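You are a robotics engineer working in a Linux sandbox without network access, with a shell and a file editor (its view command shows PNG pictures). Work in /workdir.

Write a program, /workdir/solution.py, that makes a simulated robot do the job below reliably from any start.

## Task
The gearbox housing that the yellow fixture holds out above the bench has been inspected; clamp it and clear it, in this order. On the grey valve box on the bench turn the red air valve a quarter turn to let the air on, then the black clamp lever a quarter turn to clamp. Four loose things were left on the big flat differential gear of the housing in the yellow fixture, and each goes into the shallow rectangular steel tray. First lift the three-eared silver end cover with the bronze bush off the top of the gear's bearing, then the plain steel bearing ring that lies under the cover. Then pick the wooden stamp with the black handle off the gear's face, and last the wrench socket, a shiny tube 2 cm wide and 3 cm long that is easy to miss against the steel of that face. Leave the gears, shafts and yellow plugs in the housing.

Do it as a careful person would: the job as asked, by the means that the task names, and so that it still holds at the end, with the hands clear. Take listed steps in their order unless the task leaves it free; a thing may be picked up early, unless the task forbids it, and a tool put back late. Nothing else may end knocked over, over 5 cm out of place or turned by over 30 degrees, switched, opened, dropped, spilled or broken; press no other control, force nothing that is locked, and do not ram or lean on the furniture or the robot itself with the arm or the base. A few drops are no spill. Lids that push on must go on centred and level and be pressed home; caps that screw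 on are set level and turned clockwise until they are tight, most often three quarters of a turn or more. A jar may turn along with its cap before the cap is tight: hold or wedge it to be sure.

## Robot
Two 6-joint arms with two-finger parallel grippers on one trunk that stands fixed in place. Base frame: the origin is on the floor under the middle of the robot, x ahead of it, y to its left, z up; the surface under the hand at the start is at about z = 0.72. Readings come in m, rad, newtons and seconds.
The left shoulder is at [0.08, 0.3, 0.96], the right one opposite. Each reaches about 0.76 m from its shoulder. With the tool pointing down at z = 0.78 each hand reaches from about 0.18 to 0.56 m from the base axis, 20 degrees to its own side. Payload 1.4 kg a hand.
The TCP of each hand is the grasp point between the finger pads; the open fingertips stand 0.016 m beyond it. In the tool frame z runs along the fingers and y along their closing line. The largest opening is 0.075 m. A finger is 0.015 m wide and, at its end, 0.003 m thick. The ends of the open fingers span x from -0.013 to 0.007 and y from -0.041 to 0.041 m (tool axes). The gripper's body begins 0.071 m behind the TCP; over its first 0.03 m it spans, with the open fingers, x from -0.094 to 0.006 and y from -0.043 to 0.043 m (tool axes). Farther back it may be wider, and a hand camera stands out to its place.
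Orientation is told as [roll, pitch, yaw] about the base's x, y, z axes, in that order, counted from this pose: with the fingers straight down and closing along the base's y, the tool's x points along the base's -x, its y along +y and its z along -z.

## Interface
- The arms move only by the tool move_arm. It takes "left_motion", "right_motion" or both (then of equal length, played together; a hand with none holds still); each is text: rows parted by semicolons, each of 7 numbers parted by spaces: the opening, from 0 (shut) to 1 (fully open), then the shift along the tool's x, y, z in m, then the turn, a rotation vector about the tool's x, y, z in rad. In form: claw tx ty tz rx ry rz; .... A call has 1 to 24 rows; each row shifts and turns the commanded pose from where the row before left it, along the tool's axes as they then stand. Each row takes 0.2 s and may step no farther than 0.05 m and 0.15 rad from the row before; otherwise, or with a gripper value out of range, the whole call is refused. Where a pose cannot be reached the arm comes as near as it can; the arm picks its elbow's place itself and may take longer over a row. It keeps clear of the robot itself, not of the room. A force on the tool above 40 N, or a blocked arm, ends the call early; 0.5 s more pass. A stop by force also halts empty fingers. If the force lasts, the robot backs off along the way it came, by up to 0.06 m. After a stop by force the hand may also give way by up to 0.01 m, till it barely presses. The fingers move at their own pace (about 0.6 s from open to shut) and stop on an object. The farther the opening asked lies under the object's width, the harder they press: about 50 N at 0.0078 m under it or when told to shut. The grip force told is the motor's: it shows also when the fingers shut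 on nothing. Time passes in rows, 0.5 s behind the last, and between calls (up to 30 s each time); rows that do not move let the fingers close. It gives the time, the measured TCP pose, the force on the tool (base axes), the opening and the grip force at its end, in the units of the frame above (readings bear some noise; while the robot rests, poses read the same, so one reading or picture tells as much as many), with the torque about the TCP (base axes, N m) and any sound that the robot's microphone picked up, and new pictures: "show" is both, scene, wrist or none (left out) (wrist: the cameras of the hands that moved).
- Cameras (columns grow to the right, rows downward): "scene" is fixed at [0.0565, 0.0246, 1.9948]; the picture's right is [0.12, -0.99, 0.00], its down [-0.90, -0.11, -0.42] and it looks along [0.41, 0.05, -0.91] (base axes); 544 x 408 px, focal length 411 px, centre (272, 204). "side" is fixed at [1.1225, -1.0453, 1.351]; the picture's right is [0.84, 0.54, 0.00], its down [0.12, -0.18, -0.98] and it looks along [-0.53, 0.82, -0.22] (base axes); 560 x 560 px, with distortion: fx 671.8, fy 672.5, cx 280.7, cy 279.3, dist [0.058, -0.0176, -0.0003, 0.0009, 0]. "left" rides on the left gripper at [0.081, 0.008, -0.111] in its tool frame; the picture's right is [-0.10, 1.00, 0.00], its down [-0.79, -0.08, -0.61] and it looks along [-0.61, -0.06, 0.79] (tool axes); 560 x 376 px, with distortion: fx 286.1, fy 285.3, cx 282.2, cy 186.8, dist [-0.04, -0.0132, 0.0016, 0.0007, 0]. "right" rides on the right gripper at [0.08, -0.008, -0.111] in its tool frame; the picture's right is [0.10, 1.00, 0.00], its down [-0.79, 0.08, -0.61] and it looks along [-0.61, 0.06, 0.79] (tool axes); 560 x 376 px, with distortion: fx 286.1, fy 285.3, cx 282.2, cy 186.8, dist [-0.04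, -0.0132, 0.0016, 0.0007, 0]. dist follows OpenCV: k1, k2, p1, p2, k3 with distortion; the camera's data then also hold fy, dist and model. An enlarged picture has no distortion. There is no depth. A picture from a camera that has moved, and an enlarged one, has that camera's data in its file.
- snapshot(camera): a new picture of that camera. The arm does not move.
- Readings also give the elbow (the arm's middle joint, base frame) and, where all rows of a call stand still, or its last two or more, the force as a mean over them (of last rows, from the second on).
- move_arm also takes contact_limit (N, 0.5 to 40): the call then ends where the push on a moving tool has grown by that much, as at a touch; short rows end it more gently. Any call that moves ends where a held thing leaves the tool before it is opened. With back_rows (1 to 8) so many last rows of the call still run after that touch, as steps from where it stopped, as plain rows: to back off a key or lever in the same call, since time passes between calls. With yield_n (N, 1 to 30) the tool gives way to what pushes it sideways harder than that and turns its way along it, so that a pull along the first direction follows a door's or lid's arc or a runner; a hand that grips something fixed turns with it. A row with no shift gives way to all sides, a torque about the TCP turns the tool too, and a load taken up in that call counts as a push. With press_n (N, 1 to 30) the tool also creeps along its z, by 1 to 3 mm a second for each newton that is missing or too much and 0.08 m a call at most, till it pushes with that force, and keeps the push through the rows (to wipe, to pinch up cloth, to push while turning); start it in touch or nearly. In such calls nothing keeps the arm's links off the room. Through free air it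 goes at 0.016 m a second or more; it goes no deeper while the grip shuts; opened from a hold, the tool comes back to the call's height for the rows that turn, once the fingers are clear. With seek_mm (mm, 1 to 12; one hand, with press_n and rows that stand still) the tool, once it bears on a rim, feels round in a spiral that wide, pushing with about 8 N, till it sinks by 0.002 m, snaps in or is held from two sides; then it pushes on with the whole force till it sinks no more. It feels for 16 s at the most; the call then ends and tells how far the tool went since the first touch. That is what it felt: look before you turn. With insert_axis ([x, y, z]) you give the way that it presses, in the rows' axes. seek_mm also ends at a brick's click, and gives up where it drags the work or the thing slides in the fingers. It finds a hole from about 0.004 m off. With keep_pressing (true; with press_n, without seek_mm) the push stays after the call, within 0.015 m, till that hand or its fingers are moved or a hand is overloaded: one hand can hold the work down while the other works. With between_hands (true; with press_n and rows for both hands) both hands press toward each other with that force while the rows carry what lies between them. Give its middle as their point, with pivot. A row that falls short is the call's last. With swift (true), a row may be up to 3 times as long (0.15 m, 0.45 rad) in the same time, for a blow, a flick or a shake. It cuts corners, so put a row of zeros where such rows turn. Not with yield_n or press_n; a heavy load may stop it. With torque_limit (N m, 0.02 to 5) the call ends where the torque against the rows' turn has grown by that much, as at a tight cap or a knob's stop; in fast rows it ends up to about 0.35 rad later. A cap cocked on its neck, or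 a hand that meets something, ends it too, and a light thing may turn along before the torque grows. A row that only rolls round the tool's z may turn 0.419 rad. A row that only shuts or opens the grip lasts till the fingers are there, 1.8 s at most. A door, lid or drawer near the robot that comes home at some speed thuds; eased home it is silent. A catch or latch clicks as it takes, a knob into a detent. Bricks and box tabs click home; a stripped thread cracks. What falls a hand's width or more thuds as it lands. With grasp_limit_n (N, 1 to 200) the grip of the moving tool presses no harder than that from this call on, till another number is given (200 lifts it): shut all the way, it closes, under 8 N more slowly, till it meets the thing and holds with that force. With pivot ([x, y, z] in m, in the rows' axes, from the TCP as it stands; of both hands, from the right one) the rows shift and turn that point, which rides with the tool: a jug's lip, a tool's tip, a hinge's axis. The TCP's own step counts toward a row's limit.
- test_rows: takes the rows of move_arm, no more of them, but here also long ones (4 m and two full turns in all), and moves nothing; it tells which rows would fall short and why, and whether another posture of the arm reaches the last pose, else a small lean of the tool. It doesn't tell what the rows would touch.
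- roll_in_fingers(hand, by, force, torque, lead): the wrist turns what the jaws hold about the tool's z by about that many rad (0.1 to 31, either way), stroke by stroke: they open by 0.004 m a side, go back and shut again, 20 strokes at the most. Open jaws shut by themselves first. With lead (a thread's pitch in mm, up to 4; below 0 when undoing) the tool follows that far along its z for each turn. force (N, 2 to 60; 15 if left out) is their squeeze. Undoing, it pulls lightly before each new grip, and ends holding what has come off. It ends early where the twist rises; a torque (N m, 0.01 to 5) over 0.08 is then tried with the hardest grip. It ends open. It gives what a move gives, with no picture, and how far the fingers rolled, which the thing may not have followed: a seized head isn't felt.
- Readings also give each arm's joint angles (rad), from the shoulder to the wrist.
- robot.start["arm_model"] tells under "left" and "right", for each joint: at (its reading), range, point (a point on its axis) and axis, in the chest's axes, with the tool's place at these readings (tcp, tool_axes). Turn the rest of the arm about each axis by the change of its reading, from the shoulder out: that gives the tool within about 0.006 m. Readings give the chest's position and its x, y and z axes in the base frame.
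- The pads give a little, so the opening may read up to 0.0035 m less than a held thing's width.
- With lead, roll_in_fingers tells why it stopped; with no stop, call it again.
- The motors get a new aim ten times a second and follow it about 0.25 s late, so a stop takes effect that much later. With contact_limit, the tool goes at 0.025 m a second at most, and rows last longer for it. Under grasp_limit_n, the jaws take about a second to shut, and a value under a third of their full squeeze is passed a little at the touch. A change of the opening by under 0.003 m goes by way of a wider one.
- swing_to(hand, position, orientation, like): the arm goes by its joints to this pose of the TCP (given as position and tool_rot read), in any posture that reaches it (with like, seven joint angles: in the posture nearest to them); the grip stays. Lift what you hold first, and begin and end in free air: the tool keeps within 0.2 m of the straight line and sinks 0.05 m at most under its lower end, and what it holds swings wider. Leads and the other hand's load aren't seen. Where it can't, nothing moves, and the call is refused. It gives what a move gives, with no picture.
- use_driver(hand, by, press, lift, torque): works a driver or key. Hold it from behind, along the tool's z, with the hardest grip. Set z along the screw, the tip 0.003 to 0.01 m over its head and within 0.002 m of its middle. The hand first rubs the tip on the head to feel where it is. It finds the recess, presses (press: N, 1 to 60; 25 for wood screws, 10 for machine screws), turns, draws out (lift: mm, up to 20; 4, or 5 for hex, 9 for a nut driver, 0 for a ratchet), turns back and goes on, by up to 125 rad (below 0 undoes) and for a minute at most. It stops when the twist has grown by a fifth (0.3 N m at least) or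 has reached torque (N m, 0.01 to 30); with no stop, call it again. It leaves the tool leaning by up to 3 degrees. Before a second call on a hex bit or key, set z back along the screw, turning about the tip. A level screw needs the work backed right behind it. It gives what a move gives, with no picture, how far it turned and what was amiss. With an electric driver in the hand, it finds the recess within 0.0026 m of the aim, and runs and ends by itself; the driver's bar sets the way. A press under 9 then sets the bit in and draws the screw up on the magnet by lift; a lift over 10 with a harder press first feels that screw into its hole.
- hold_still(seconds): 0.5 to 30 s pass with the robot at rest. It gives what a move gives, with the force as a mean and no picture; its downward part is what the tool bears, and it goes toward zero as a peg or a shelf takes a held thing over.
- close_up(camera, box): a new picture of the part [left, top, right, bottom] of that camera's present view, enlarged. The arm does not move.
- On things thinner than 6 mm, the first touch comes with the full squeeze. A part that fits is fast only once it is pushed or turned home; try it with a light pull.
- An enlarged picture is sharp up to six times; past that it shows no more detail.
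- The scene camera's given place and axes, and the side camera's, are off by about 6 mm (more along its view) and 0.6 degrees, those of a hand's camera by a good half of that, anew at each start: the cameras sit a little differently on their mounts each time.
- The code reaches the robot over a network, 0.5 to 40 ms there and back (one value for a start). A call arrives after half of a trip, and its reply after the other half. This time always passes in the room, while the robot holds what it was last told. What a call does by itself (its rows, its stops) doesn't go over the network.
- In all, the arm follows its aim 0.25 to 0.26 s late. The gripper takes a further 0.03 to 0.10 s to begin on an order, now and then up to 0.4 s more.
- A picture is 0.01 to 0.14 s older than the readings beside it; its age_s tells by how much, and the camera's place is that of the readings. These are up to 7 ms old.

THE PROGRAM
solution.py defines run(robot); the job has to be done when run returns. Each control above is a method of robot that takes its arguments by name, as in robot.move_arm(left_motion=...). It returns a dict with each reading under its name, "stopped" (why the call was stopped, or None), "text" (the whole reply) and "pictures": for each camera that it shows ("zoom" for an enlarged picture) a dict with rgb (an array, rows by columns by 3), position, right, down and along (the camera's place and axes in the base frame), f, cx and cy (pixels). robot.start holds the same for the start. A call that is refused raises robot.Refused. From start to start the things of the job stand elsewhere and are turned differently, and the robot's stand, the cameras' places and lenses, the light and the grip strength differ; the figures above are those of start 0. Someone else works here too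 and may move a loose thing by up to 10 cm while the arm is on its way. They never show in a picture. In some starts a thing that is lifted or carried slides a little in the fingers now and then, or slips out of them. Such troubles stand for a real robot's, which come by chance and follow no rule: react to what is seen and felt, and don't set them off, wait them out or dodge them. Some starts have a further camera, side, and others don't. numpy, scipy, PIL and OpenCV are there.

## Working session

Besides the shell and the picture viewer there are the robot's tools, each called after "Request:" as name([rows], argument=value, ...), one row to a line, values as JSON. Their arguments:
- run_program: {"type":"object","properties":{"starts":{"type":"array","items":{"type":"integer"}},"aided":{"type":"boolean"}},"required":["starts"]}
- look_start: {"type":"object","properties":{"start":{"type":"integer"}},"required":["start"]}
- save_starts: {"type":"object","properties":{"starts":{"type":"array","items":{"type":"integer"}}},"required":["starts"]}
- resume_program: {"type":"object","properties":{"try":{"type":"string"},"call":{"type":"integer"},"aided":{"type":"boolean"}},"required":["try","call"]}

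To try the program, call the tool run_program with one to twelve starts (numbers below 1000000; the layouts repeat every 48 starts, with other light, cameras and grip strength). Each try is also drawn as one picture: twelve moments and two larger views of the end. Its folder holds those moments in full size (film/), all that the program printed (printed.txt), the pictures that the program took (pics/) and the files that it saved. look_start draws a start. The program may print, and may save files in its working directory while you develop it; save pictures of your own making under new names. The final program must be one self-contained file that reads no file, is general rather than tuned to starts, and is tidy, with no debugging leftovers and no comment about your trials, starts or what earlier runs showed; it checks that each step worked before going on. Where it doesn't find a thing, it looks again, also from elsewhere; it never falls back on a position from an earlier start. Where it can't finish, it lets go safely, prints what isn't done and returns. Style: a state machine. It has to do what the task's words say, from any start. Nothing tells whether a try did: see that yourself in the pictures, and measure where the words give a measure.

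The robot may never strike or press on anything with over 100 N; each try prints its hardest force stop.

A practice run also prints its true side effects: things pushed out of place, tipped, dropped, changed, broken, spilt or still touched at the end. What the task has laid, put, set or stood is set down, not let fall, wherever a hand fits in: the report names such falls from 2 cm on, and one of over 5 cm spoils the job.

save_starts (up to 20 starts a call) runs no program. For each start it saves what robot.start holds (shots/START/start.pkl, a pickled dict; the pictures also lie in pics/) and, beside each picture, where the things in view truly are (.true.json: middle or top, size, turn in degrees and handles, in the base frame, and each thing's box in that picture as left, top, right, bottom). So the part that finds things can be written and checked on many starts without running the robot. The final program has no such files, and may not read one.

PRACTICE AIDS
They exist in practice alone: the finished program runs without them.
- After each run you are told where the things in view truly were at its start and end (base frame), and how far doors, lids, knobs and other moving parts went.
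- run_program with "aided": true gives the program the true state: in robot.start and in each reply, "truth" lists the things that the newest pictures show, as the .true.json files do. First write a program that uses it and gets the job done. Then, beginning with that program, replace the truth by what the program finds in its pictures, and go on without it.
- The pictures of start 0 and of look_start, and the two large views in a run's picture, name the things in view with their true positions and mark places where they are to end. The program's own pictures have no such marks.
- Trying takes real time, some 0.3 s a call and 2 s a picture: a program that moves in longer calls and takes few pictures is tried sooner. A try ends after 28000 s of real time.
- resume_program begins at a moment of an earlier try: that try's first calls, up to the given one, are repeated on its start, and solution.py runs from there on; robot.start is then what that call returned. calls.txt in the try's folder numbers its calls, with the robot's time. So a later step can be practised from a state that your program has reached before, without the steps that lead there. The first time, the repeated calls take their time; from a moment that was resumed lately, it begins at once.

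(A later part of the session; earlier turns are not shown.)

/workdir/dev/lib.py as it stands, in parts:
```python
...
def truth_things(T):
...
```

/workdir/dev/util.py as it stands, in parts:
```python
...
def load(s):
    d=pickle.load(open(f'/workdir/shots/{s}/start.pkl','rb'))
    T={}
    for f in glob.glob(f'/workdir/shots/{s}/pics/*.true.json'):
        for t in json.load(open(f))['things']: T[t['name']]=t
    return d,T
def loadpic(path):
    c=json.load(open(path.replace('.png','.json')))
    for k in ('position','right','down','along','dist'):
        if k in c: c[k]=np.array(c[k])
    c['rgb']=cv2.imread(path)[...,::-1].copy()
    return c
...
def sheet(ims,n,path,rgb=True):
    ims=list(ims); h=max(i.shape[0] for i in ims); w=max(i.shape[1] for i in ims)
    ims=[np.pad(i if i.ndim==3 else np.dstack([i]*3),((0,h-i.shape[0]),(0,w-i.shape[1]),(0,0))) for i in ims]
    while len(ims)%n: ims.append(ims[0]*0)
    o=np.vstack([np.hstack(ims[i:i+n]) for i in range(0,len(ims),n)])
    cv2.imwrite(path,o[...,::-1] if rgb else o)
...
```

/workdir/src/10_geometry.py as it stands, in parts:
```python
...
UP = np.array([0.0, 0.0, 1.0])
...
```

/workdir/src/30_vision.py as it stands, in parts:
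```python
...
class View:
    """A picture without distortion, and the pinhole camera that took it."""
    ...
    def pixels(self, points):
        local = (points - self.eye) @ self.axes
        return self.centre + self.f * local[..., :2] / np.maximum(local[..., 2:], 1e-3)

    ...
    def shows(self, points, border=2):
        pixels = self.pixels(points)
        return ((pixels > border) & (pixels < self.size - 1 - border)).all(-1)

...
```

```bash
cd /workdir; ls runs; ls runs/012_start0 | head -100; cat runs/012_start0/log.txt | cut -c1-220 | head -230
```

```text
002_start1
005_start0
006_start0
007_start0
008_start0
009_start0
009_start2
009_start34
009_start6
009_start8
010_start0
010_start15
010_start34
011_start0
012_start0
calls.txt
d001.jpg
d002.jpg
d003.jpg
d004.jpg
d005.jpg
d006.jpg
d007.jpg
d008.jpg
d009.jpg
d010.jpg
d011.jpg
d012.jpg
d013.jpg
d014.jpg
d015.jpg
d016.jpg
d017.jpg
d018.jpg
d019.jpg
d020.jpg
d021.jpg
d022.jpg
d023.jpg
d024.jpg
d025.jpg
d026.jpg
d027.jpg
d028.jpg
d029.jpg
d030.jpg
d031.jpg
d032.jpg
d033.jpg
d034.jpg
d035.jpg
d036.jpg
d037.jpg
d038.jpg
d039.jpg
d040.jpg
d041.jpg
d042.jpg
d043.jpg
d044.jpg
d045.jpg
d046.jpg
d047.jpg
d048.jpg
d049.jpg
d050.jpg
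d051.jpg
d052.jpg
d053.jpg
d054.jpg
d055.jpg
d056.jpg
d057.jpg
d058.jpg
d059.jpg
d060.jpg
d061.jpg
d062.jpg
film
film.png
log.txt
pics
printed.txt
solution.py
[  0.0] STATE survey end cover real 1
[  0.0]   seek other4 [] at [ 874.3 -565.9] yaw -42 moved [15.8 12.8] e 0.11 t 0.44
[  0.0]   seek other4 [] at [ 596.5 -131.6] yaw 0 moved [ 1.8 19.4] e 0.48 t 0.90
[  0.0]   seek other4 [] at [1254.4 -138. ] yaw -100 moved [14.5 -6.3] e 0.16 t 0.52
[  0.0]   seek other4 [] at [1308.5 -591.6] yaw -95 moved [ 9.1 -5.6] e 0.14 t 0.19
[  0.0]     TRUTH red air valve [ 580. -146.  794.] None None
[  0.0]     TRUTH black clamp lever [ 596. -255.  794.] None None
[  0.0]     TRUTH bearing end cover [ 630.  246. 1227.] -90.0 [1.217, 1.237]
[  0.0]     TRUTH steel drip tray [365. -30. 732.] -38.0 [0.72, 0.745]
[  0.0]     TRUTH bearing outer ring [ 627.  249. 1209.] -90.0 [1.201, 1.217]
[  0.0]     TRUTH inspection stamp [ 558.  208. 1195.] -59.0 [1.161, 1.229]
[  0.0]     TRUTH socket [ 565.  290. 1175.] -90.0 [1.161, 1.189]
[  0.0]   seek other4 [1] at [ 596.4 -132.1] yaw 0 moved [-0.2 -0.5] e 0.58 t 0.97
[  0.0]   seek other7 [] at [643.1 252.3] yaw 0 moved [ 43.1 252.3] e 0.30 t 0.74
[  0.0]   seek other39 [2] at [640.8 253.4] yaw -0 moved [-2.3  1.1] e 0.32 t 0.64
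[  0.0]   seek steel drip tray [] at [379.5 -29.9] yaw -38 moved [-40.5 -29.9] e 0.65 t 0.00
[  0.0] STATE turn_lever end cover real 11
[  8.4]   jaws 0.0 0.0002 F [-0.2  0.1  0.7]
[ 10.2]   register levers 3 (0.035, 10) e 0.79 offset [15.1 -6.4 -6.6] change [15.1 -6.4 -6.6] twist [0.1 3.1 0.7]
[ 13.6]   settle [ 562.3 -170.3  845.5] n 1 [2, 3, -4] -> [-1.1 -0.8 -1.1] lag [ 2.3  2.9 -3.5] F [-3.9 -1.1  1. ]
[ 16.7]   settle [ 567.6 -173.8  795.5] n 0 [-1, -4, 0] -> [-0.7 -3.7  0.1] lag [ 2.3  2.9 -3.5] F [-5.8 -1.4  0.3]
[ 17.8]   settle [ 577.9 -178.2  795.5] n 0 [5, -6, 0] -> [ 5.2 -5.9 -0.3] lag [ 2.3  2.9 -3.5] F [-7.4 -1.3  2.1]
[ 20.3]   settle [ 589.  -179.9  795.5] n 1 [15, -7, 0] -> [-7.5 -2.4  0.7] lag [17.8 -3.8 -3.7] F [-6.8 -1.2  1.5]
[ 22.8]   settle [ 600.2 -178.9  795.5] n 1 [-15, 1, 0] -> [-6.8  0.5  2.3] lag [ 3.2 -3.3 -4. ] F [ 5.6  1.6 -0.6]
[ 23.9]   settle [ 610.8 -175.3  795.5] n 0 [-4, 2, -2] -> [-4.3  2.2 -1.5] lag [ 3.2 -3.3 -4. ] F [-6.8 -1.7  0.1]
[ 25.0]   settle [ 620.2 -169.2  795.5] n 0 [3, 6, -2] -> [ 3.5  5.7 -1.6] lag [ 3.2 -3.3 -4. ] F [-9.9 -2.5  2.2]
[ 26.2]   settle [ 627.8 -160.9  795.5] n 0 [0, 7, -1] -> [ 0.2  6.6 -0.5] lag [ 3.2 -3.3 -4. ] F [-8.5 -2.8  1.5]
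[ 28.4]   settle [ 633.2 -151.1  795.5] n 1 [1, 11, 0] -> [0.1 7.  0.1] lag [ 4.5  7.4 -3.5] F [-10.4  -4.6   1.4]
[ 34.3]   settle [ 636.1 -140.3  795.5] n 5 [-1, 5, 0] -> [-1.3  3.   0.3] lag [-3.6 29.3 -3.4] F [ 0.5 -5.2  2.4]
[ 37.8]     TRUTH red air valve [ 596. -130.  794.] None None
[ 37.8]   register levers 4 (0.008, 2) e 0.80 offset [14.9 -3.2 -7.7] change [-0.3  3.2 -1.1] twist [-0.1  3.3  0.3]
[ 37.8]   seek other2 [5] at [ 596.4 -132.1] yaw -0 moved [0. 0.] e 0.68 t 1.00
[ 37.8] STATE turn_lever end cover real 49
[ 41.3]   settle [ 627.5 -229.1  845.9] n 1 [-1, -2, -5] -> [ 0.3  0.  -0.1] lag [-0.8 -2.4 -5.2] F [-12.7  -2.3  -0.8]
[ 44.5]   settle [ 632.6 -237.3  795.9] n 0 [0, 1, 1] -> [0.3 0.9 0.7] lag [-0.8 -2.4 -5.2] F [-13.1  -1.    0.6]
[ 45.7]   settle [ 636.3 -247.9  795.9] n 0 [0, -3, 0] -> [ 0.3 -3.2 -0. ] lag [-0.8 -2.4 -5.2] F [-8.9  0.7  1.1]
[ 50.2]   settle [ 637.3 -259.   795.9] n 3 [1, -13, 0] -> [-1.1  3.8 -0.3] lag [  2.3 -38.1  -6.4] F [-2.   3.6  0.3]
[ 55.4]   settle [ 635.5 -270.1  795.9] n 3 [-7, 30, 2] -> [ 3.4 -3.1  1.9] lag [2.  1.8 5.2] F [-2.3 -0.2 -0.8]
[ 56.5]   settle [ 631.2 -280.5  795.9] n 0 [1, -3, 3] -> [ 0.7 -3.4  3.4] lag [2.  1.8 5.2] F [12.   1.3 -1.4]
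[ 58.8]   settle [ 624.4 -289.4  795.9] n 1 [-5, -8, 0] -> [-3.5 -4.  -2.7] lag [-3.  -6.1  5.1] F [ 0.9  1.3 -1.1]
[ 61.0]   settle [ 615.7 -296.5  795.9] n 1 [-8, -7, -5] -> [-4.  -4.1 -4.4] lag [-10.9 -12.7   0.1] F [ 3.3  1.9 -0.2]
[ 67.5]   settle [ 605.6 -301.2  795.9] n 5 [-7, -3, -5] -> [-5.  -1.7 -5. ] lag [-41.5 -25.  -25. ] F [8.6 4.3 1.3]
[ 71.3]     TRUTH black clamp lever [ 580. -271.  794.] None None
[ 71.3]   register levers 6 (0.008, 2) e 0.83 offset [15.3 -5.8 -7.8] change [ 0.4 -2.6 -0.1] twist [-0.1  3.2  0.5]
[ 71.3]   seek other2 [7] at [ 596.5 -257.1] yaw -91 moved [0. 0.] e 0.64 t 0.75
[ 71.3] STATE leave_levers end cover real 83
[ 75.4] STATE view_gear end cover real 85
[ 79.1]   seek bearing end cover [8] at [644.5 251.5] yaw -1 moved [ 3.7 -1.9] e 0.46 t 0.64
[ 79.1]   seek bearing outer ring [9] at [646.2 254.2] yaw -1 moved [5.5 0.8] e 0.30 t 0.00
[ 79.1]   seek inspection stamp [10] at [572.4 213.4] yaw -60 moved [-68.4 -40. ] e 0.55 t 0.38
[ 79.1]   seek inspection stamp [11] at [572.5 213.4] yaw -59 moved [0.1 0. ] e 0.55 t 0.39
[ 79.1]   register gear 12 (0.03, 11) e 0.37 offset [12.6  7.  -0. ] change [12.6  7.  -0. ] twist [0.7 1.3 1.2]
[ 79.1]   seek socket [13, 14] at [569.4 229.4] yaw 0 moved [-71.4 -23.9] e 0.30 t 0.00
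[ 79.1]   seek socket [15, 16] at [568.8 229. ] yaw 0 moved [-0.6 -0.4] e 0.33 t 0.00
[ 79.1] STATE approach end cover real 95
[ 79.1]   plan_grip [ 637.8  252.1 1235.3] heading -5 dip 15 gap 9.5 local 
[ 90.1]   settle [ 589.7  256.2 1256.3] n 1 [4, -2, 0] -> [-0.2 -0.7 -1.1] lag [ 3.6 -1.6  0.5] F [-3.6  0.7 -2.4]
[ 90.1]   register gear 17 (0.008, 2.5) e 0.35 offset [12.  8. -2.] change [-0.6  1.  -1.9] twist [0.6 1.7 1.6]
[ 90.1]   seek bearing end cover [18] at [642.9 252.2] yaw -1 moved [-1.6  0.7] e 0.25 t 0.44
[ 92.5]   settle [ 609.2  255.1 1245.6] n 0 [1, -1, 0] -> [ 0.7 -0.5 -0.3] lag [ 3.6 -1.6  0.5] F [-8.7  0.6 -8.4]
[ 92.5]   register gear 19 (0.004, 1) e 0.29 offset [12.5  7.4 -2.6] change [ 0.5 -0.6 -0.7] twist [0.5 1.6 1.7]
[ 92.5]   seek bearing end cover [20] at [643.1 251.5] yaw -1 moved [ 0.2 -0.7] e 0.33 t 0.37
[ 92.5] STATE take end cover real 106
[ 99.8]   settle [ 615.2  253.9 1243. ] n 6 [6, -1, -2] -> [ 1.   0.6 -0.8] lag [-2.4 -0.3  5.7] F [-1.9  0.7 -2.2]
[103.2]   settle [ 636.3  252.1 1235.3] n 2 [4, 0, -9] -> [-0.7  0.2 -0.8] lag [ 3.4  0.7 -6.9] F [-0.8  0.5  0.6]
[104.5]   jaws 0.0 0.0532 F [-0.1 -0.6  0.9]
[108.6] STATE carry end cover real 120
[111.1]     TRUTH bearing end cover [371. 275. 936.] -93.0 [0.896, 0.976]
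[111.1]   seek steel drip tray [] at [379.1 -29.9] yaw -38 moved [-0.4  0. ] e 0.65 t 0.00
[114.3]     TRUTH bearing end cover [362.  -1. 852.] -135.0 [0.81, 0.893]
[114.3]   register tray 21 (0.035, 10) e 0.50 offset [15.8  6.1  1.2] change [15.8  6.1  1.2] twist [-0.5  1.8  1.5]
[114.3] STATE lay_down end cover real 128
[114.3]   plan_place [365.1 -68.4 742.6] heading -48 dip 36 gap 18.5 local [ 12.4 -39.   22.6]
[120.9]   settle [365.1 -68.4 807.6] n 3 [4, -7, 8] -> [ 0.9 -0.7  1.7] lag [  6.3 -10.1  12.6] F [ 0.4  1.6 -1.8]
[120.9]     TRUTH bearing end cover [352. -69. 787.] -134.0 [0.761, 0.814]
[120.9]   register tray 22 (0.012, 3) e 0.51 offset [13.7 10.9 -4.8] change [-2.1  4.8 -6. ] twist [0.5 1.3 2.5]
[122.8]   settle [365.1 -68.4 787.6] n 0 [1, -2, -1] -> [ 0.7 -1.5 -0.6] lag [  6.3 -10.1  12.6] F [-1.6  3.5  1.3]
[126.5]   jaws 0.9200000000000002 0.0691 F [ 0.4 -0.3 -0.2]
[130.6]     TRUTH bearing end cover [362. -84. 734.] -133.0 [0.724, 0.744]
[130.6]   register tray 23 (0.012, 3) e 0.69 offset [14.9  6.   0.8] change [ 1.2 -4.8  5.5] twist [0.2 1.5 1.9]
[130.6]   seek bearing end cover [24] at [377.7 -84.9] yaw -43 moved [  8.9 -12.4] e 0.49 t 0.78
[130.6] STATE view_gear bearing ring real 145
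[136.1]   seek bearing outer ring [25] at [642.7 254.6] yaw -1 moved [-3.5  0.4] e 0.56 t 0.00
[136.1]   seek inspection stamp [26] at [572.4 213.4] yaw -59 moved [-68.4 -40. ] e 0.55 t 0.39
[136.1]   seek inspection stamp [27] at [572.5 213.4] yaw -59 moved [0.1 0. ] e 0.55 t 0.39
[136.1]   register gear 28 (0.008, 2) e 0.36 offset [13.5  6.8 -1.2] change [ 1.  -0.6  1.4] twist [0.8 1.  1.4]
[136.1]   seek socket [29, 30] at [569.4 229.5] yaw 0 moved [-71.4 -23.9] e 0.30 t 0.00
[136.1]   seek socket [31, 32] at [568.7 229. ] yaw 0 moved [-0.7 -0.5] e 0.31 t 0.00
[136.1] STATE approach bearing ring real 155
[136.1]   plan_grip [ 637.8  259.4 1211.5] heading -45 dip 12 gap 8.8 local 
[151.9]   settle [ 603.   293.7 1229.9] n 3 [4, -1, -6] -> [-1.2  0.9  2.1] lag [ 1.7 -2.4 -2.9] F [0.7 0.9 0.6]
[151.9]   register gear 33 (0.008, 2.5) e 0.38 offset [15.1  8.4 -1. ] change [1.6 1.6 0.2] twist [ 0.1 -0.8  0.9]
[151.9]   seek bearing outer ring [34] at [641.4 255.3] yaw -1 moved [-1.3  0.7] e 0.45 t 0.00
[156.2]   settle [ 617.1  279.3 1220.3] n 2 [0, 1, -1] -> [-0.5  0.4  0.2] lag [ 1.2 -1.4 -2.4] F [-5.  -0.6 -5.4]
[156.2]   register gear 35 (0.004, 1) e 0.33 offset [15.4  7.6 -0.5] change [ 0.3 -0.7  0.5] twist [ 0.4 -0.5  0.7]
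[156.2]   seek bearing outer ring [36] at [642.  254.2] yaw -1 moved [ 0.6 -1. ] e 0.38 t 0.00
[156.2] STATE take bearing ring real 175
[161.4]   settle [ 621.8  274.2 1218. ] n 4 [4, -4, -3] -> [-0.2 -0.5  0.4] lag [-5.4  0.1  8.9] F [ 2.7 -0.1 -1. ]
[164.9]   settle [ 637.2  259.  1211.5] n 2 [7, -2, -14] -> [ 0.   0.1 -0.6] lag [ 2.5 -1.3 -3.8] F [-5.7 -1.5 -4.1]
[166.3]   jaws 0.0 0.0678 F [-5.6 -1.  -1.1]
[169.9] STATE carry bearing ring real 187
[172.5]     TRUTH bearing outer ring [384. 248. 920.] -60.0 [0.881, 0.96]
[172.5]   seek steel drip tray [] at [379.5 -30.1] yaw -38 moved [ 0.3 -0.2] e 0.65 t 0.00
[175.6]     TRUTH bearing outer ring [373. -34. 833.] -97.0 [0.792, 0.874]
[175.6]   register tray 37 (0.012, 3) e 0.49 offset [15.7  6.1 -0.4] change [ 0.8  0.1 -1.2] twist [-0.3  1.5  1.7]
[175.6] STATE lay_down bearing ring real 196
[175.6]   plan_place [375.8  22.8 735.8] heading -33 dip 40 gap 11.1 local [-35.3  39.5  15.8]
[182.2]   settle [375.8  22.8 800.8] n 3 [-16, 19, 25] -> [ 0.5 -1.  12.4] lag [-15.2  15.4  20. ] F [ 0.7 -0.8 -1.8]
[182.2]     TRUTH bearing outer ring [364.  20. 780.] -75.0 [0.751, 0.808]
[182.2]   register tray 38 (0.012, 3) e 0.46 offset [16.2  4.8 -3.9] change [ 0.4 -1.3 -3.4] twist [-0.   0.9  2. ]
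[187.1]   settle [375.8  22.8 780.8] n 3 [0, 0, 8] -> [ 1.1 -0.6  9.6] lag [-14.9  15.9  20. ] F [-1.8  0.9 -0.4]
[190.2]   jaws 1.0 0.0749 F [-0.2  0.   2.2]
[194.1]     TRUTH bearing outer ring [378.   5. 732.] -71.0 [0.724, 0.74]
[194.1]   register tray 39 (0.012, 3) e 0.69 offset [17.6  6.8 -0.5] change [1.4 2.  3.4] twist [0.1 1.5 1.5]
[194.1]   seek bearing outer ring [40] at [397.    3.7] yaw 11 moved [ 16.7 -16.2] e 0.98 t 0.00
[194.1] STATE view_gear stamp real 216
[199.6]   seek inspection stamp [41] at [572.4 213.4] yaw -59 moved [-68.4 -39.9] e 0.55 t 0.38
[199.6]   seek inspection stamp [42] at [572.5 213.5] yaw -59 moved [0. 0.] e 0.55 t 0.38
[199.6]   register gear 43 (0.008, 2) e 0.33 offset [14.3  6.  -2.4] change [-1.1 -1.7 -1.8] twist [0.6 0.9 1.8]
[199.6]   seek socket [44, 45] at [595.6 313.2] yaw 0 moved [-45.1  59.8] e 0.26 t 0.00
[199.6]   seek socket [46, 47] at [595.9 313.2] yaw 0 moved [0.2 0.1] e 0.26 t 0.00
[199.6] STATE approach stamp real 226
[199.6]   plan_grip [ 566.3  214.5 1216.2] heading -10 dip 27 gap 28.8 local 
[212.4]   settle [ 522.4  222.3 1246.9] n 3 [-16, 19, 18] -> [-3.4  2.2  6.3] lag [-20.  20.  20.] F [ 2.8 -1.8  2.4]
[212.4]   register gear 48 (0.008, 2.5) e 0.32 offset [13.1  4.2 -2.6] change [-1.2 -1.8 -0.3] twist [0.8 1.2 1.9]
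[212.4]   seek inspection stamp [49] at [573.9 213.4] yaw -57 moved [ 1.5 -0.1] e 0.40 t 0.61
[220.7]   settle [ 543.2  218.8 1231.9] n 6 [4, 2, -2] -> [-1.5  2.2  7.5] lag [-20.  20.  20.] F [ 3.3 -1.4  4.5]
[220.7]   register gear 50 (0.004, 1) e 0.36 offset [13.   4.8 -3. ] change [-0.1  0.6 -0.4] twist [0.9 1.2 1.9]
[220.7]   seek inspection stamp [51] at [574.5 213.2] yaw -55 moved [ 0.6 -0.1] e 0.53 t 0.59
[220.7] STATE take stamp real 244
[227.7]   settle [ 549.1  217.7 1228.2] n 6 [4, 1, 4] -> [-1.8  0.2  6.5] lag [-19.9  20.   19.1] F [ 8.3 -1.8  8.6]
[231.8]   settle [ 568.4  214.3 1216.2] n 3 [4, 0, 3] -> [-2.   1.1  9.4] lag [-20.  20.  20.] F [ 3.4 -0.6  2.1]
[233.2]   jaws 0.0 0.0224 F [ 3.8 -1.9  3.4]
[237.1] STATE carry stamp real 257
[239.6]     TRUTH inspection stamp [377. 247. 918.] -57.0 [0.876, 0.961]
[239.6]   seek steel drip tray [] at [379.4 -29.9] yaw -38 moved [-0.   0.1] e 0.66 t 0.00
[242.7]     TRUTH inspection stamp [367. -31. 835.] -100.0 [0.792, 0.878]
[242.7]   register tray 52 (0.012, 3) e 0.40 offset [16.6  7.5 -0.6] change [-0.9  0.7 -0.1] twist [-0.   1.5  1.7]
[242.7] STATE lay_down stamp real 265
[242.7]   plan_place [457.7   1.7 778.1] heading -48 dip 36 gap 20.0 local [42.4 73.  58.1]
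[249.4]   settle [457.7   1.7 843.1] n 3 [-20, 22, 19] -> [ 0.5 -0.1 10.6] lag [-18.4  20.   20. ] F [ 0.9 -0.8 -2.1]
[249.4]     TRUTH inspection stamp [440.  -2. 816.] -96.0 [0.779, 0.853]
[249.4]   register tray 53 (0.012, 3) e 0.56 offset [10.1  6.6  0.3] change [-6.6 -0.9  0.9] twist [0.1 1.9 1.3]
[251.6]   settle [457.7   1.7 823.1] n 0 [-1, 1, 2] -> [-0.7  0.7  1.5] lag [-18.4  20.   20. ] F [-0.8  0.   2.3]
[254.9]   jaws 0.6666666666666667 0.0499 F [-1.7 -0.2  2.4]
[258.8]     TRUTH inspection stamp [448. -12. 764.] -110.0 [0.724, 0.805]
[258.8]   register tray 54 (0.012, 3) e 0.65 offset [16.1  6.  -0.8] change [ 6.  -0.6 -1.1] twist [-0.2  1.5  1.7]
[258.8]   seek inspection stamp [55] at [478.5  -8.1] yaw -132 moved [17.  -5.6] e 0.33 t 0.55
[258.8] STATE view_gear socket real 285
[264.4]   register gear 56 (0.008, 2) e 0.36 offset [18.2  4.8 -3.6] change [ 5.2 -0.  -0.6] twist [0.3 1.  1.6]
[264.4]   seek socket [57, 58] at [595. 313.] yaw 0 moved [-45.7  59.6] e 0.23 t 0.00
[264.4]   seek socket [59, 60] at [595.3 313. ] yaw 0 moved [0.2 0.1] e 0.23 t 0.00
[264.4] STATE approach socket real 292
[264.4]   plan_grip [ 590.9  318.3 1182.5] heading -51 dip 12 gap 9.0 local 
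[276.8]   settle [ 559.9  356.1 1200.9] n 3 [-22, 18, 28] -> [ 0.9  0.9 -0.1] lag [-20.  20.  20.] F [-4.8 -4.8 -4.6]
[276.8]   register gear 61 (0.008, 2.5) e 0.29 offset [13.1  5.1 -1.4] change [-5.1  0.3  2.3] twist [2.  1.6 1.4]
[276.8]   seek socket [62] at [597. 311.] yaw 0 moved [ 1.8 -2. ] e 0.14 t 0.00
[276.8] TROUBLE the socket is not where it was
[276.8] END real 302
```

```bash
cd /workdir; head -c 3000 runs/012_start0/calls.txt; cat dev/lib.py dev/util.py dev/sh.py
```

```text
1 2.8 s close_up
2 4.4 s close_up
3 8.4 s move_arm
4 10.2 s move_arm
5 10.2 s snapshot
6 12.7 s move_arm
7 13.6 s move_arm
8 15.8 s move_arm
9 16.7 s move_arm
10 17.8 s move_arm
11 19.0 s move_arm
12 20.3 s move_arm
13 21.4 s move_arm
14 22.8 s move_arm
15 23.9 s move_arm
16 25.0 s move_arm
17 26.2 s move_arm
18 27.3 s move_arm
19 28.4 s move_arm
20 29.6 s move_arm
21 30.5 s move_arm
22 31.5 s move_arm
23 32.4 s move_arm
24 33.3 s move_arm
25 34.3 s move_arm
26 35.8 s move_arm
27 37.8 s move_arm
28 37.8 s snapshot
29 40.3 s move_arm
30 41.3 s move_arm
31 43.4 s move_arm
32 44.5 s move_arm
33 45.7 s move_arm
34 46.8 s move_arm
35 47.9 s move_arm
36 49.1 s move_arm
37 50.2 s move_arm
38 51.4 s move_arm
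39 52.9 s move_arm
40 54.2 s move_arm
41 55.4 s move_arm
42 56.5 s move_arm
43 57.6 s move_arm
44 58.8 s move_arm
45 59.9 s move_arm
46 61.0 s move_arm
47 62.2 s move_arm
48 63.3 s move_arm
49 64.5 s move_arm
50 65.6 s move_arm
51 66.5 s move_arm
52 67.5 s move_arm
53 69.2 s move_arm
54 71.3 s move_arm
55 71.4 s snapshot
56 75.4 s move_arm
57 79.1 s move_arm
58 79.2 s snapshot
59 79.2 s close_up
60 81.3 s snapshot
61 87.2 s move_arm
62 89.2 s move_arm
63 90.1 s move_arm
64 90.2 s snapshot
65 92.5 s move_arm
66 92.6 s snapshot
67 94.7 s move_arm
68 95.8 s move_arm
69 97.0 s move_arm
70 97.9 s move_arm
71 98.8 s move_arm
72 99.8 s move_arm
73 101.1 s move_arm
74 102.2 s move_arm
75 103.2 s move_arm
76 104.5 s move_arm
77 106.4 s move_arm
78 108.6 s move_arm
79 111.1 s move_arm
80 111.2 s snapshot
81 114.3 s move_arm
82 114.3 s snapshot
83 117.9 s move_arm
84 119.0 s move_arm
85 120.0 s move_arm
86 120.9 s move_arm
87 120.9 s snapshot
88 122.8 s move_arm
89 124.8 s move_arm
90 126.5 s move_arm
91 128.4 s move_arm
92 130.6 s move_arm
93 130.6 s snapshot
94 136.1 s move_arm
95 136.2 s snapshot
96 136.2 s close_up
97 138.0 s snapshot
98 147.2 s move_arm
99 149.1 s move_arm
100 150.0 s move_arm
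101 151.0 s move_arm
102 151.9 s move_arm
103 151.9 s snapshot
104 154.3 s move_arm
105 155.3 s move_arm
106 156.2 s move_arm
107 156.2 s snapshot
108 158.4 s move_arm
109 159.6 s move_arm
110 160.5 s move_arm
111 161.4 s move_arm
112 162.9 s move_arm
113 164.0 s move_arm
114 164.9 s move_arm
115 166.3 s move_arm
116 167.2 s move_arm
117 169.9 s move_arm
118 172.5 s move_arm
119 172.5 s snapshot
120 175.6 s move_arm
121 175.7 s snapshot
122 178.8 s move_arm
123 180.3 s move_arm
124 181.2 s move_arm
125 182.2 s move_arm
126 182.2 s snapshot
127 184.3 s move_arm
128 185.2 s move_arm
129 186.2 s move_arm
130 187.1 s move_arm
131 189.1 s move_arm
132 190.2 s move_arm
133 192.1 s move_arm
134 194.1 s move_arm
135 194.1 s snapshot
136 199.6 s move_arm
137 199.6 s snapshot
138 199.7 s close_up
139 201.1 s snapshot
140 207.0 s move_arm
141 209.0 s move_arm
142 210.5 s move_arm
143 211.4 s move_arm
144 212.4 s move_arm
145 212.4 s snapshot
146 215.1 s move_arm
147 216.0 s move_arm
148 216.9 s move_arm
149 217.9 s move_arm
150 218.8 s move_arm
151 219.7 s move_arm
152 220.7 s import glob as _g
for _f in sorted(_g.glob('/workdir/src/*.py')): exec(compile(open(_f).read(),_f,'exec'))
from util import load,loadpic,sheet
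import glob,time,pickle,json
np.set_printoptions(suppress=True,linewidth=200,precision=4)
def draw(view,pairs,s=1,flip=False,col=(255,0,0),im=None,txt=None):
    if im is None: im=cv2.resize(view.rgb,None,fx=s,fy=s,interpolation=cv2.INTER_CUBIC) if s!=1 else view.rgb.copy()
    if pairs is not None and len(pairs):
      for u,v in np.rint((view.pixels(pairs[:,0])+0.5)*s-0.5).astype(int):
        if 0<=u<im.shape[1] and 0<=v<im.shape[0]: im[v,u]=col; im[v,max(u-1,0)]=col
    if flip: im=im[::-1,::-1].copy()
    if txt: cv2.putText(im,txt,(4,16),0,0.5,(255,255,0),1,cv2.LINE_AA)
    return im
def truth_things(T):
    g=np.array(T['bearing outer ring']['centre']); yaw=T['bearing outer ring']['yaw']+90
    gear=Thing(GEAR+HOUSING,[g[0],g[1],FACE_Z],yaw)
    foot=lambda n:[*T[n]['centre'][:2],T[n]['foot_top_z'][0]]
    return dict(gear=gear,ring=Thing(RING,foot('bearing outer ring')),cover=Thing(COVER,foot('bearing end cover')),
      stamp=Thing(STAMP,foot('inspection stamp'),T['inspection stamp']['yaw']),socket=Thing(SOCKET,foot('socket')),
      tray=Thing(TRAY,foot('steel drip tray'),T['steel drip tray']['yaw']),box=Thing(VALVE_BOX,T['red air valve']['pivot'],yaw),
      red=Thing(lever('red'),T['red air valve']['pivot'],yaw-90),black=Thing(lever('black'),T['black clamp lever']['pivot'],yaw))

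def show(view,things,s=1,flip=False,txt=None,others=()):
    return draw(view,Sketch(view,things,others,0,3000).pairs,s,flip,txt=txt)
import numpy as np, pickle, json, glob, cv2
def load(s):
    d=pickle.load(open(f'/workdir/shots/{s}/start.pkl','rb'))
    T={}
    for f in glob.glob(f'/workdir/shots/{s}/pics/*.true.json'):
        for t in json.load(open(f))['things']: T[t['name']]=t
    return d,T
def loadpic(path):
    c=json.load(open(path.replace('.png','.json')))
    for k in ('position','right','down','along','dist'):
        if k in c: c[k]=np.array(c[k])
    c['rgb']=cv2.imread(path)[...,::-1].copy()
    return c
def proj(c,P):
    d=np.asarray(P,float)-c['position']; z=d@c['along']; x=d@c['right']/z; y=d@c['down']/z
    if 'dist' in c:
        k1,k2,p1,p2,k3=c['dist']; r=x*x+y*y; g=1+k1*r+k2*r*r+k3*r**3
        x,y=x*g+2*p1*x*y+p2*(r+2*x*x), y*g+p1*(r+2*y*y)+2*p2*x*y
    return np.stack([c['cx']+c['f']*x,c['cy']+c.get('fy',c['f'])*y],-1)
def rectify(c,ctr,z,half,res):
    n=int(2*half/res); g=(np.arange(n)-(n-1)/2)*res
    X=ctr[0]-g[:,None]+0*g[None]; Y=ctr[1]-g[None]+0*g[:,None]
    uv=proj(c,np.stack([X,Y,X*0+z],-1)).astype(np.float32)-0.5
    return cv2.remap(c['rgb'],uv[...,0],uv[...,1],cv2.INTER_CUBIC)
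def sheet(ims,n,path,rgb=True):
    ims=list(ims); h=max(i.shape[0] for i in ims); w=max(i.shape[1] for i in ims)
    ims=[np.pad(i if i.ndim==3 else np.dstack([i]*3),((0,h-i.shape[0]),(0,w-i.shape[1]),(0,0))) for i in ims]
    while len(ims)%n: ims.append(ims[0]*0)
    o=np.vstack([np.hstack(ims[i:i+n]) for i in range(0,len(ims),n)])
    cv2.imwrite(path,o[...,::-1] if rgb else o)
def circle(c,r,z,n=72):
    a=np.linspace(0,2*np.pi,n+1); return np.stack([c[0]+r*np.cos(a),c[1]+r*np.sin(a),a*0+z],-1)
def poly(im,c,P,col=(255,0,0),s=1):
    P=np.asarray(P); ok=(P-c['position'])@c['along']>0.02
    uv=(proj(c,P)*s-0.5)*16
    for i in range(len(P)-1):
        if ok[i] and ok[i+1] and np.abs(uv[i:i+2]).max()<1e5: cv2.line(im,tuple(uv[i].astype(int)),tuple(uv[i+1].astype(int)),col,1,cv2.LINE_AA,4)
def rect(t,z,hx=.085,hy=.105):
    a=np.radians(t['yaw']); u=np.array([np.cos(a),np.sin(a),0]); v=np.array([-np.sin(a),np.cos(a),0]); c=np.array([*t['centre'][:2],z])
    K=[c+hx*i*u+hy*j*v for i,j in ((1,1),(1,-1),(-1,-1),(-1,1),(1,1))]
    return np.concatenate([np.linspace(K[i],K[i+1],10) for i in range(4)])
import sys,cv2,glob,numpy as np
from util import sheet
run=sys.argv[1]; ns=[int(a) for a in sys.argv[2].split(',')]; cols=int(sys.argv[3]) if len(sys.argv)>3 else 3; sc=float(sys.argv[4]) if len(sys.argv)>4 else 0.55
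d=glob.glob(f'/workdir/runs/{run}')[0]
ims=[cv2.resize(cv2.imread(glob.glob(f'{d}/**/d{n:03d}.jpg',recursive=True)[0]),None,fx=sc,fy=sc,interpolation=cv2.INTER_AREA) for n in ns]
sheet(ims,cols,'/tmp/v/a.png',rgb=False)
```

```bash
cd /workdir/dev; mkdir -p /tmp/v; ls ../runs/012_start0/pics | head -80 | tr '\n' ' '; python sh.py 012_start0 57,58,61 2 0.8
```

```text
000_left.json 000_left.png 000_right.json 000_right.png 000_scene.json 000_scene.png 000_side.json 000_side.png 001_zoom.json 001_zoom.png 002_zoom.json 002_zoom.png 006_right.json 006_right.png 034_right.json 034_right.png 067_right.json 067_right.png 071_scene.json 071_scene.png 072_zoom.json 072_zoom.png 073_left.json 073_left.png 078_left.json 078_left.png 081_left.json 081_left.png 098_scene.json 098_scene.png 100_left.json 100_left.png 106_left.json 106_left.png 113_left.json 113_left.png 116_scene.json 116_scene.png 117_zoom.json 117_zoom.png 118_left.json 118_left.png 125_left.json 125_left.png 130_left.json 130_left.png 143_scene.json 143_scene.png 145_left.json 145_left.png 151_left.json 151_left.png 161_left.json 161_left.png 163_scene.json 163_scene.png 164_zoom.json 164_zoom.png 165_left.json 165_left.png 172_left.json 172_left.png 180_left.json 180_left.png 197_scene.json 197_scene.png 199_left.json 199_left.png 204_left.json 204_left.png 211_left.json 211_left.png 213_scene.json 213_scene.png 214_zoom.json 214_zoom.png 215_left.json 215_left.png 221_left.json 221_left.png 
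```

View /tmp/v/a.png

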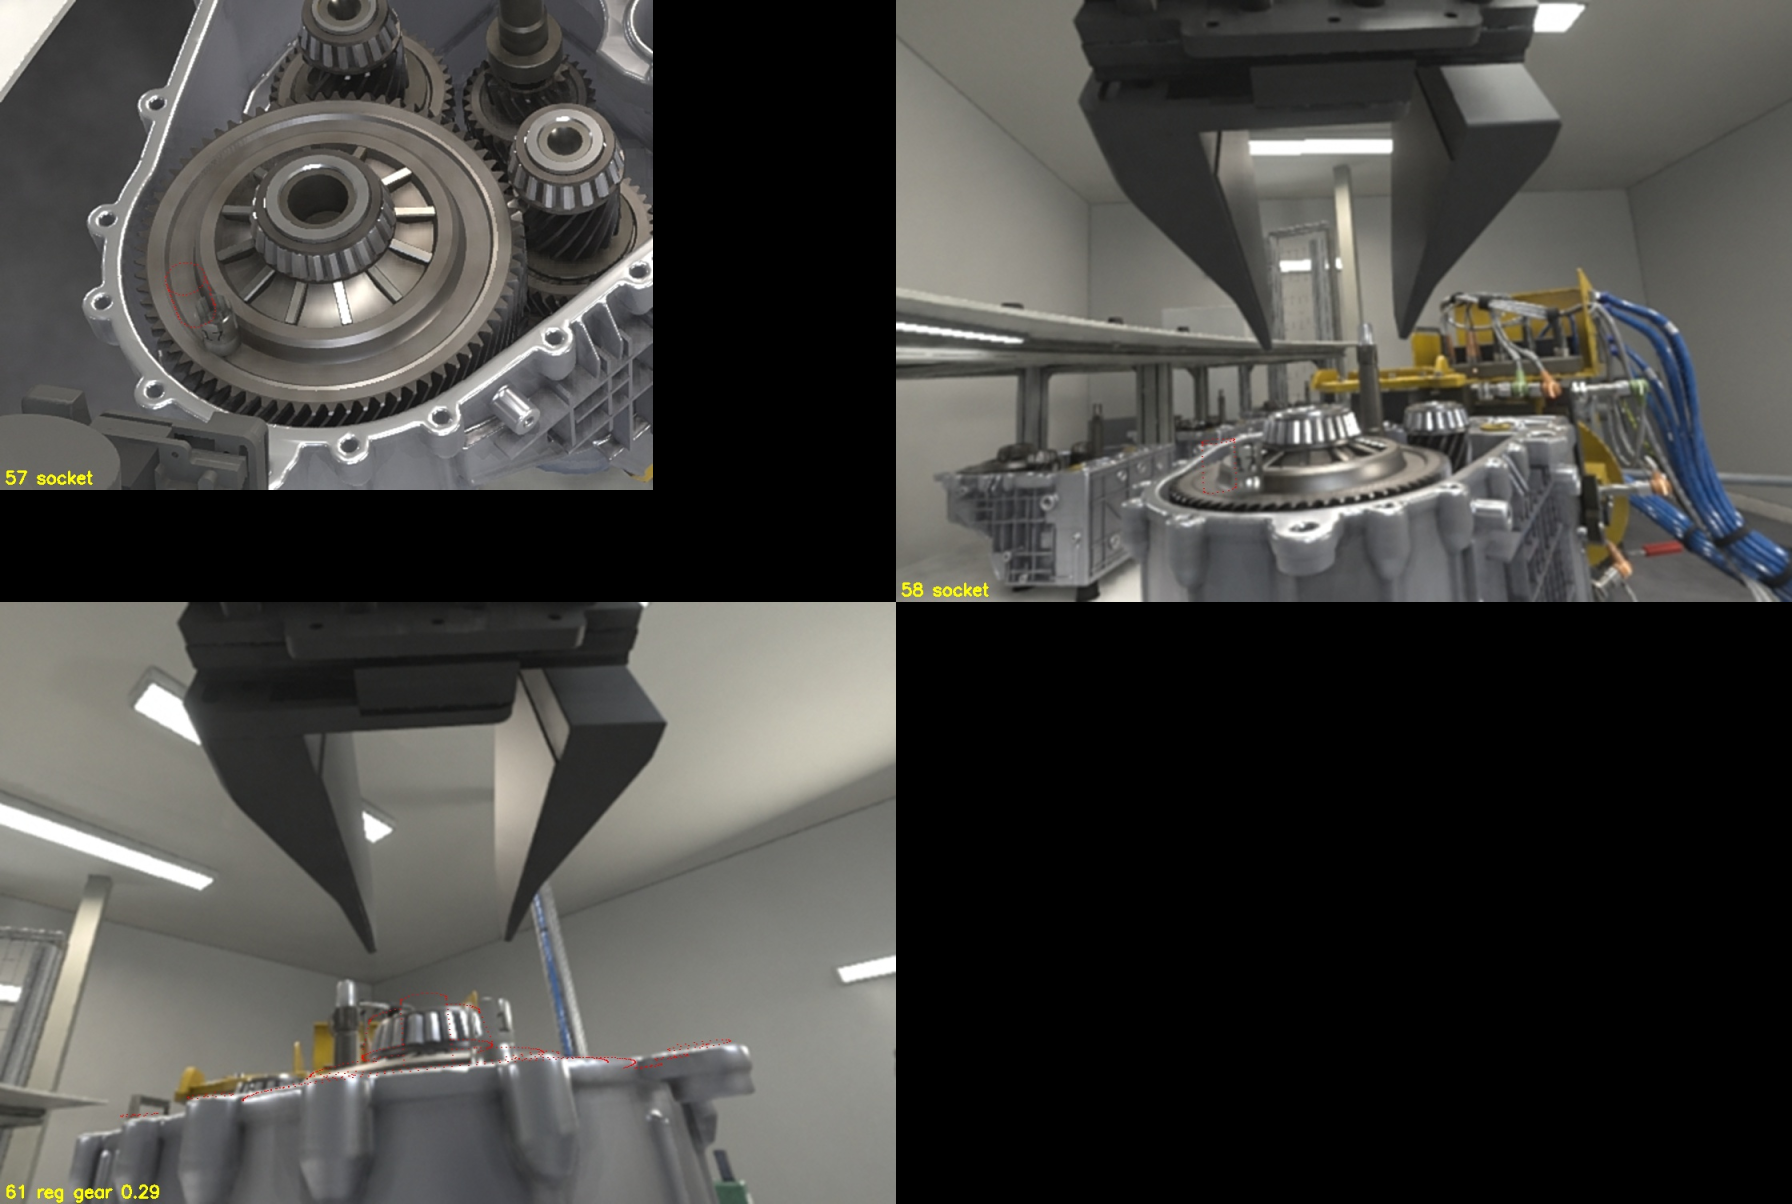

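```bash
cd /workdir/dev; cat > s1.py <<'E'
from lib import *
import re
ims=[]
for p in sorted(glob.glob('/workdir/runs/*/pics/*_zoom.png')):
    s=int(re.search(r'start(\d+)',p).group(1)); c=loadpic(p); v=View(c)
    if v.eye[2]<1.8: continue
    T=truth_things(load(s)[1]); so=T['socket']
    if not v.shows(so.at[None],30)[0]: continue
    u=v.pixels(so.at+UP*0.014); h=0.045*v.f/np.linalg.norm(so.at-v.eye)
    M=np.array([[150/h,0,150-u[0]*150/h],[0,150/h,150-u[1]*150/h]])
    im=cv2.warpAffine(v.rgb,M,(300,300),flags=cv2.INTER_CUBIC)
    cv2.putText(im,p.split('/')[3]+' %.0f'%(v.f/411*10),(4,16),0,0.5,(255,255,0),1,cv2.LINE_AA); ims.append(im); print(p,v.f,v.eye)
sheet(ims[:18],6,'/tmp/v/a.png')
E
python s1.py
```

```text
/workdir/runs/005_start0/pics/001_zoom.png 1497.6 [0.0565 0.0246 1.9948]
/workdir/runs/005_start0/pics/003_zoom.png 3900.8 [0.0565 0.0246 1.9948]
/workdir/runs/006_start0/pics/012_zoom.png 980.9 [0.0565 0.0246 1.9948]
/workdir/runs/007_start0/pics/012_zoom.png 980.9 [0.0565 0.0246 1.9948]
/workdir/runs/007_start0/pics/015_zoom.png 1021.2 [0.0565 0.0246 1.9948]
/workdir/runs/007_start0/pics/018_zoom.png 1048.3 [0.0565 0.0246 1.9948]
/workdir/runs/007_start0/pics/021_zoom.png 1075.2 [0.0565 0.0246 1.9948]
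/workdir/runs/008_start0/pics/053_zoom.png 834.5 [0.0565 0.0246 1.9948]
/workdir/runs/009_start0/pics/001_zoom.png 1564.0 [0.0565 0.0246 1.9948]
/workdir/runs/009_start2/pics/001_zoom.png 1412.0 [0.4301 0.0785 2.0618]
/workdir/runs/009_start34/pics/001_zoom.png 1325.7 [0.6415 0.1266 2.0332]
/workdir/runs/009_start6/pics/001_zoom.png 1389.8 [0.5009 0.0101 2.0465]
/workdir/runs/009_start8/pics/001_zoom.png 1487.5 [0.1741 0.0463 2.0443]
/workdir/runs/010_start0/pics/004_zoom.png 2329.6 [0.0565 0.0246 1.9948]
/workdir/runs/010_start0/pics/005_zoom.png 1280.4 [0.0565 0.0246 1.9948]
/workdir/runs/010_start15/pics/004_zoom.png 2299.1 [0.1495 0.085  2.0371]
/workdir/runs/010_start15/pics/005_zoom.png 1277.3 [0.1495 0.085  2.0371]
/workdir/runs/010_start34/pics/004_zoom.png 1988.5 [0.6415 0.1266 2.0332]
/workdir/runs/010_start34/pics/005_zoom.png 1088.9 [0.6415 0.1266 2.0332]
/workdir/runs/011_start0/pics/002_zoom.png 1249.4 [0.0565 0.0246 1.9948]
/workdir/runs/012_start0/pics/002_zoom.png 1249.4 [0.0565 0.0246 1.9948]
/workdir/runs/012_start0/pics/072_zoom.png 1644.5 [0.0565 0.0246 1.9948]
/workdir/runs/012_start0/pics/117_zoom.png 1644.5 [0.0565 0.0246 1.9948]
/workdir/runs/012_start0/pics/164_zoom.png 1644.5 [0.0565 0.0246 1.9948]
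/workdir/runs/012_start0/pics/214_zoom.png 1644.5 [0.0565 0.0246 1.9948]
```

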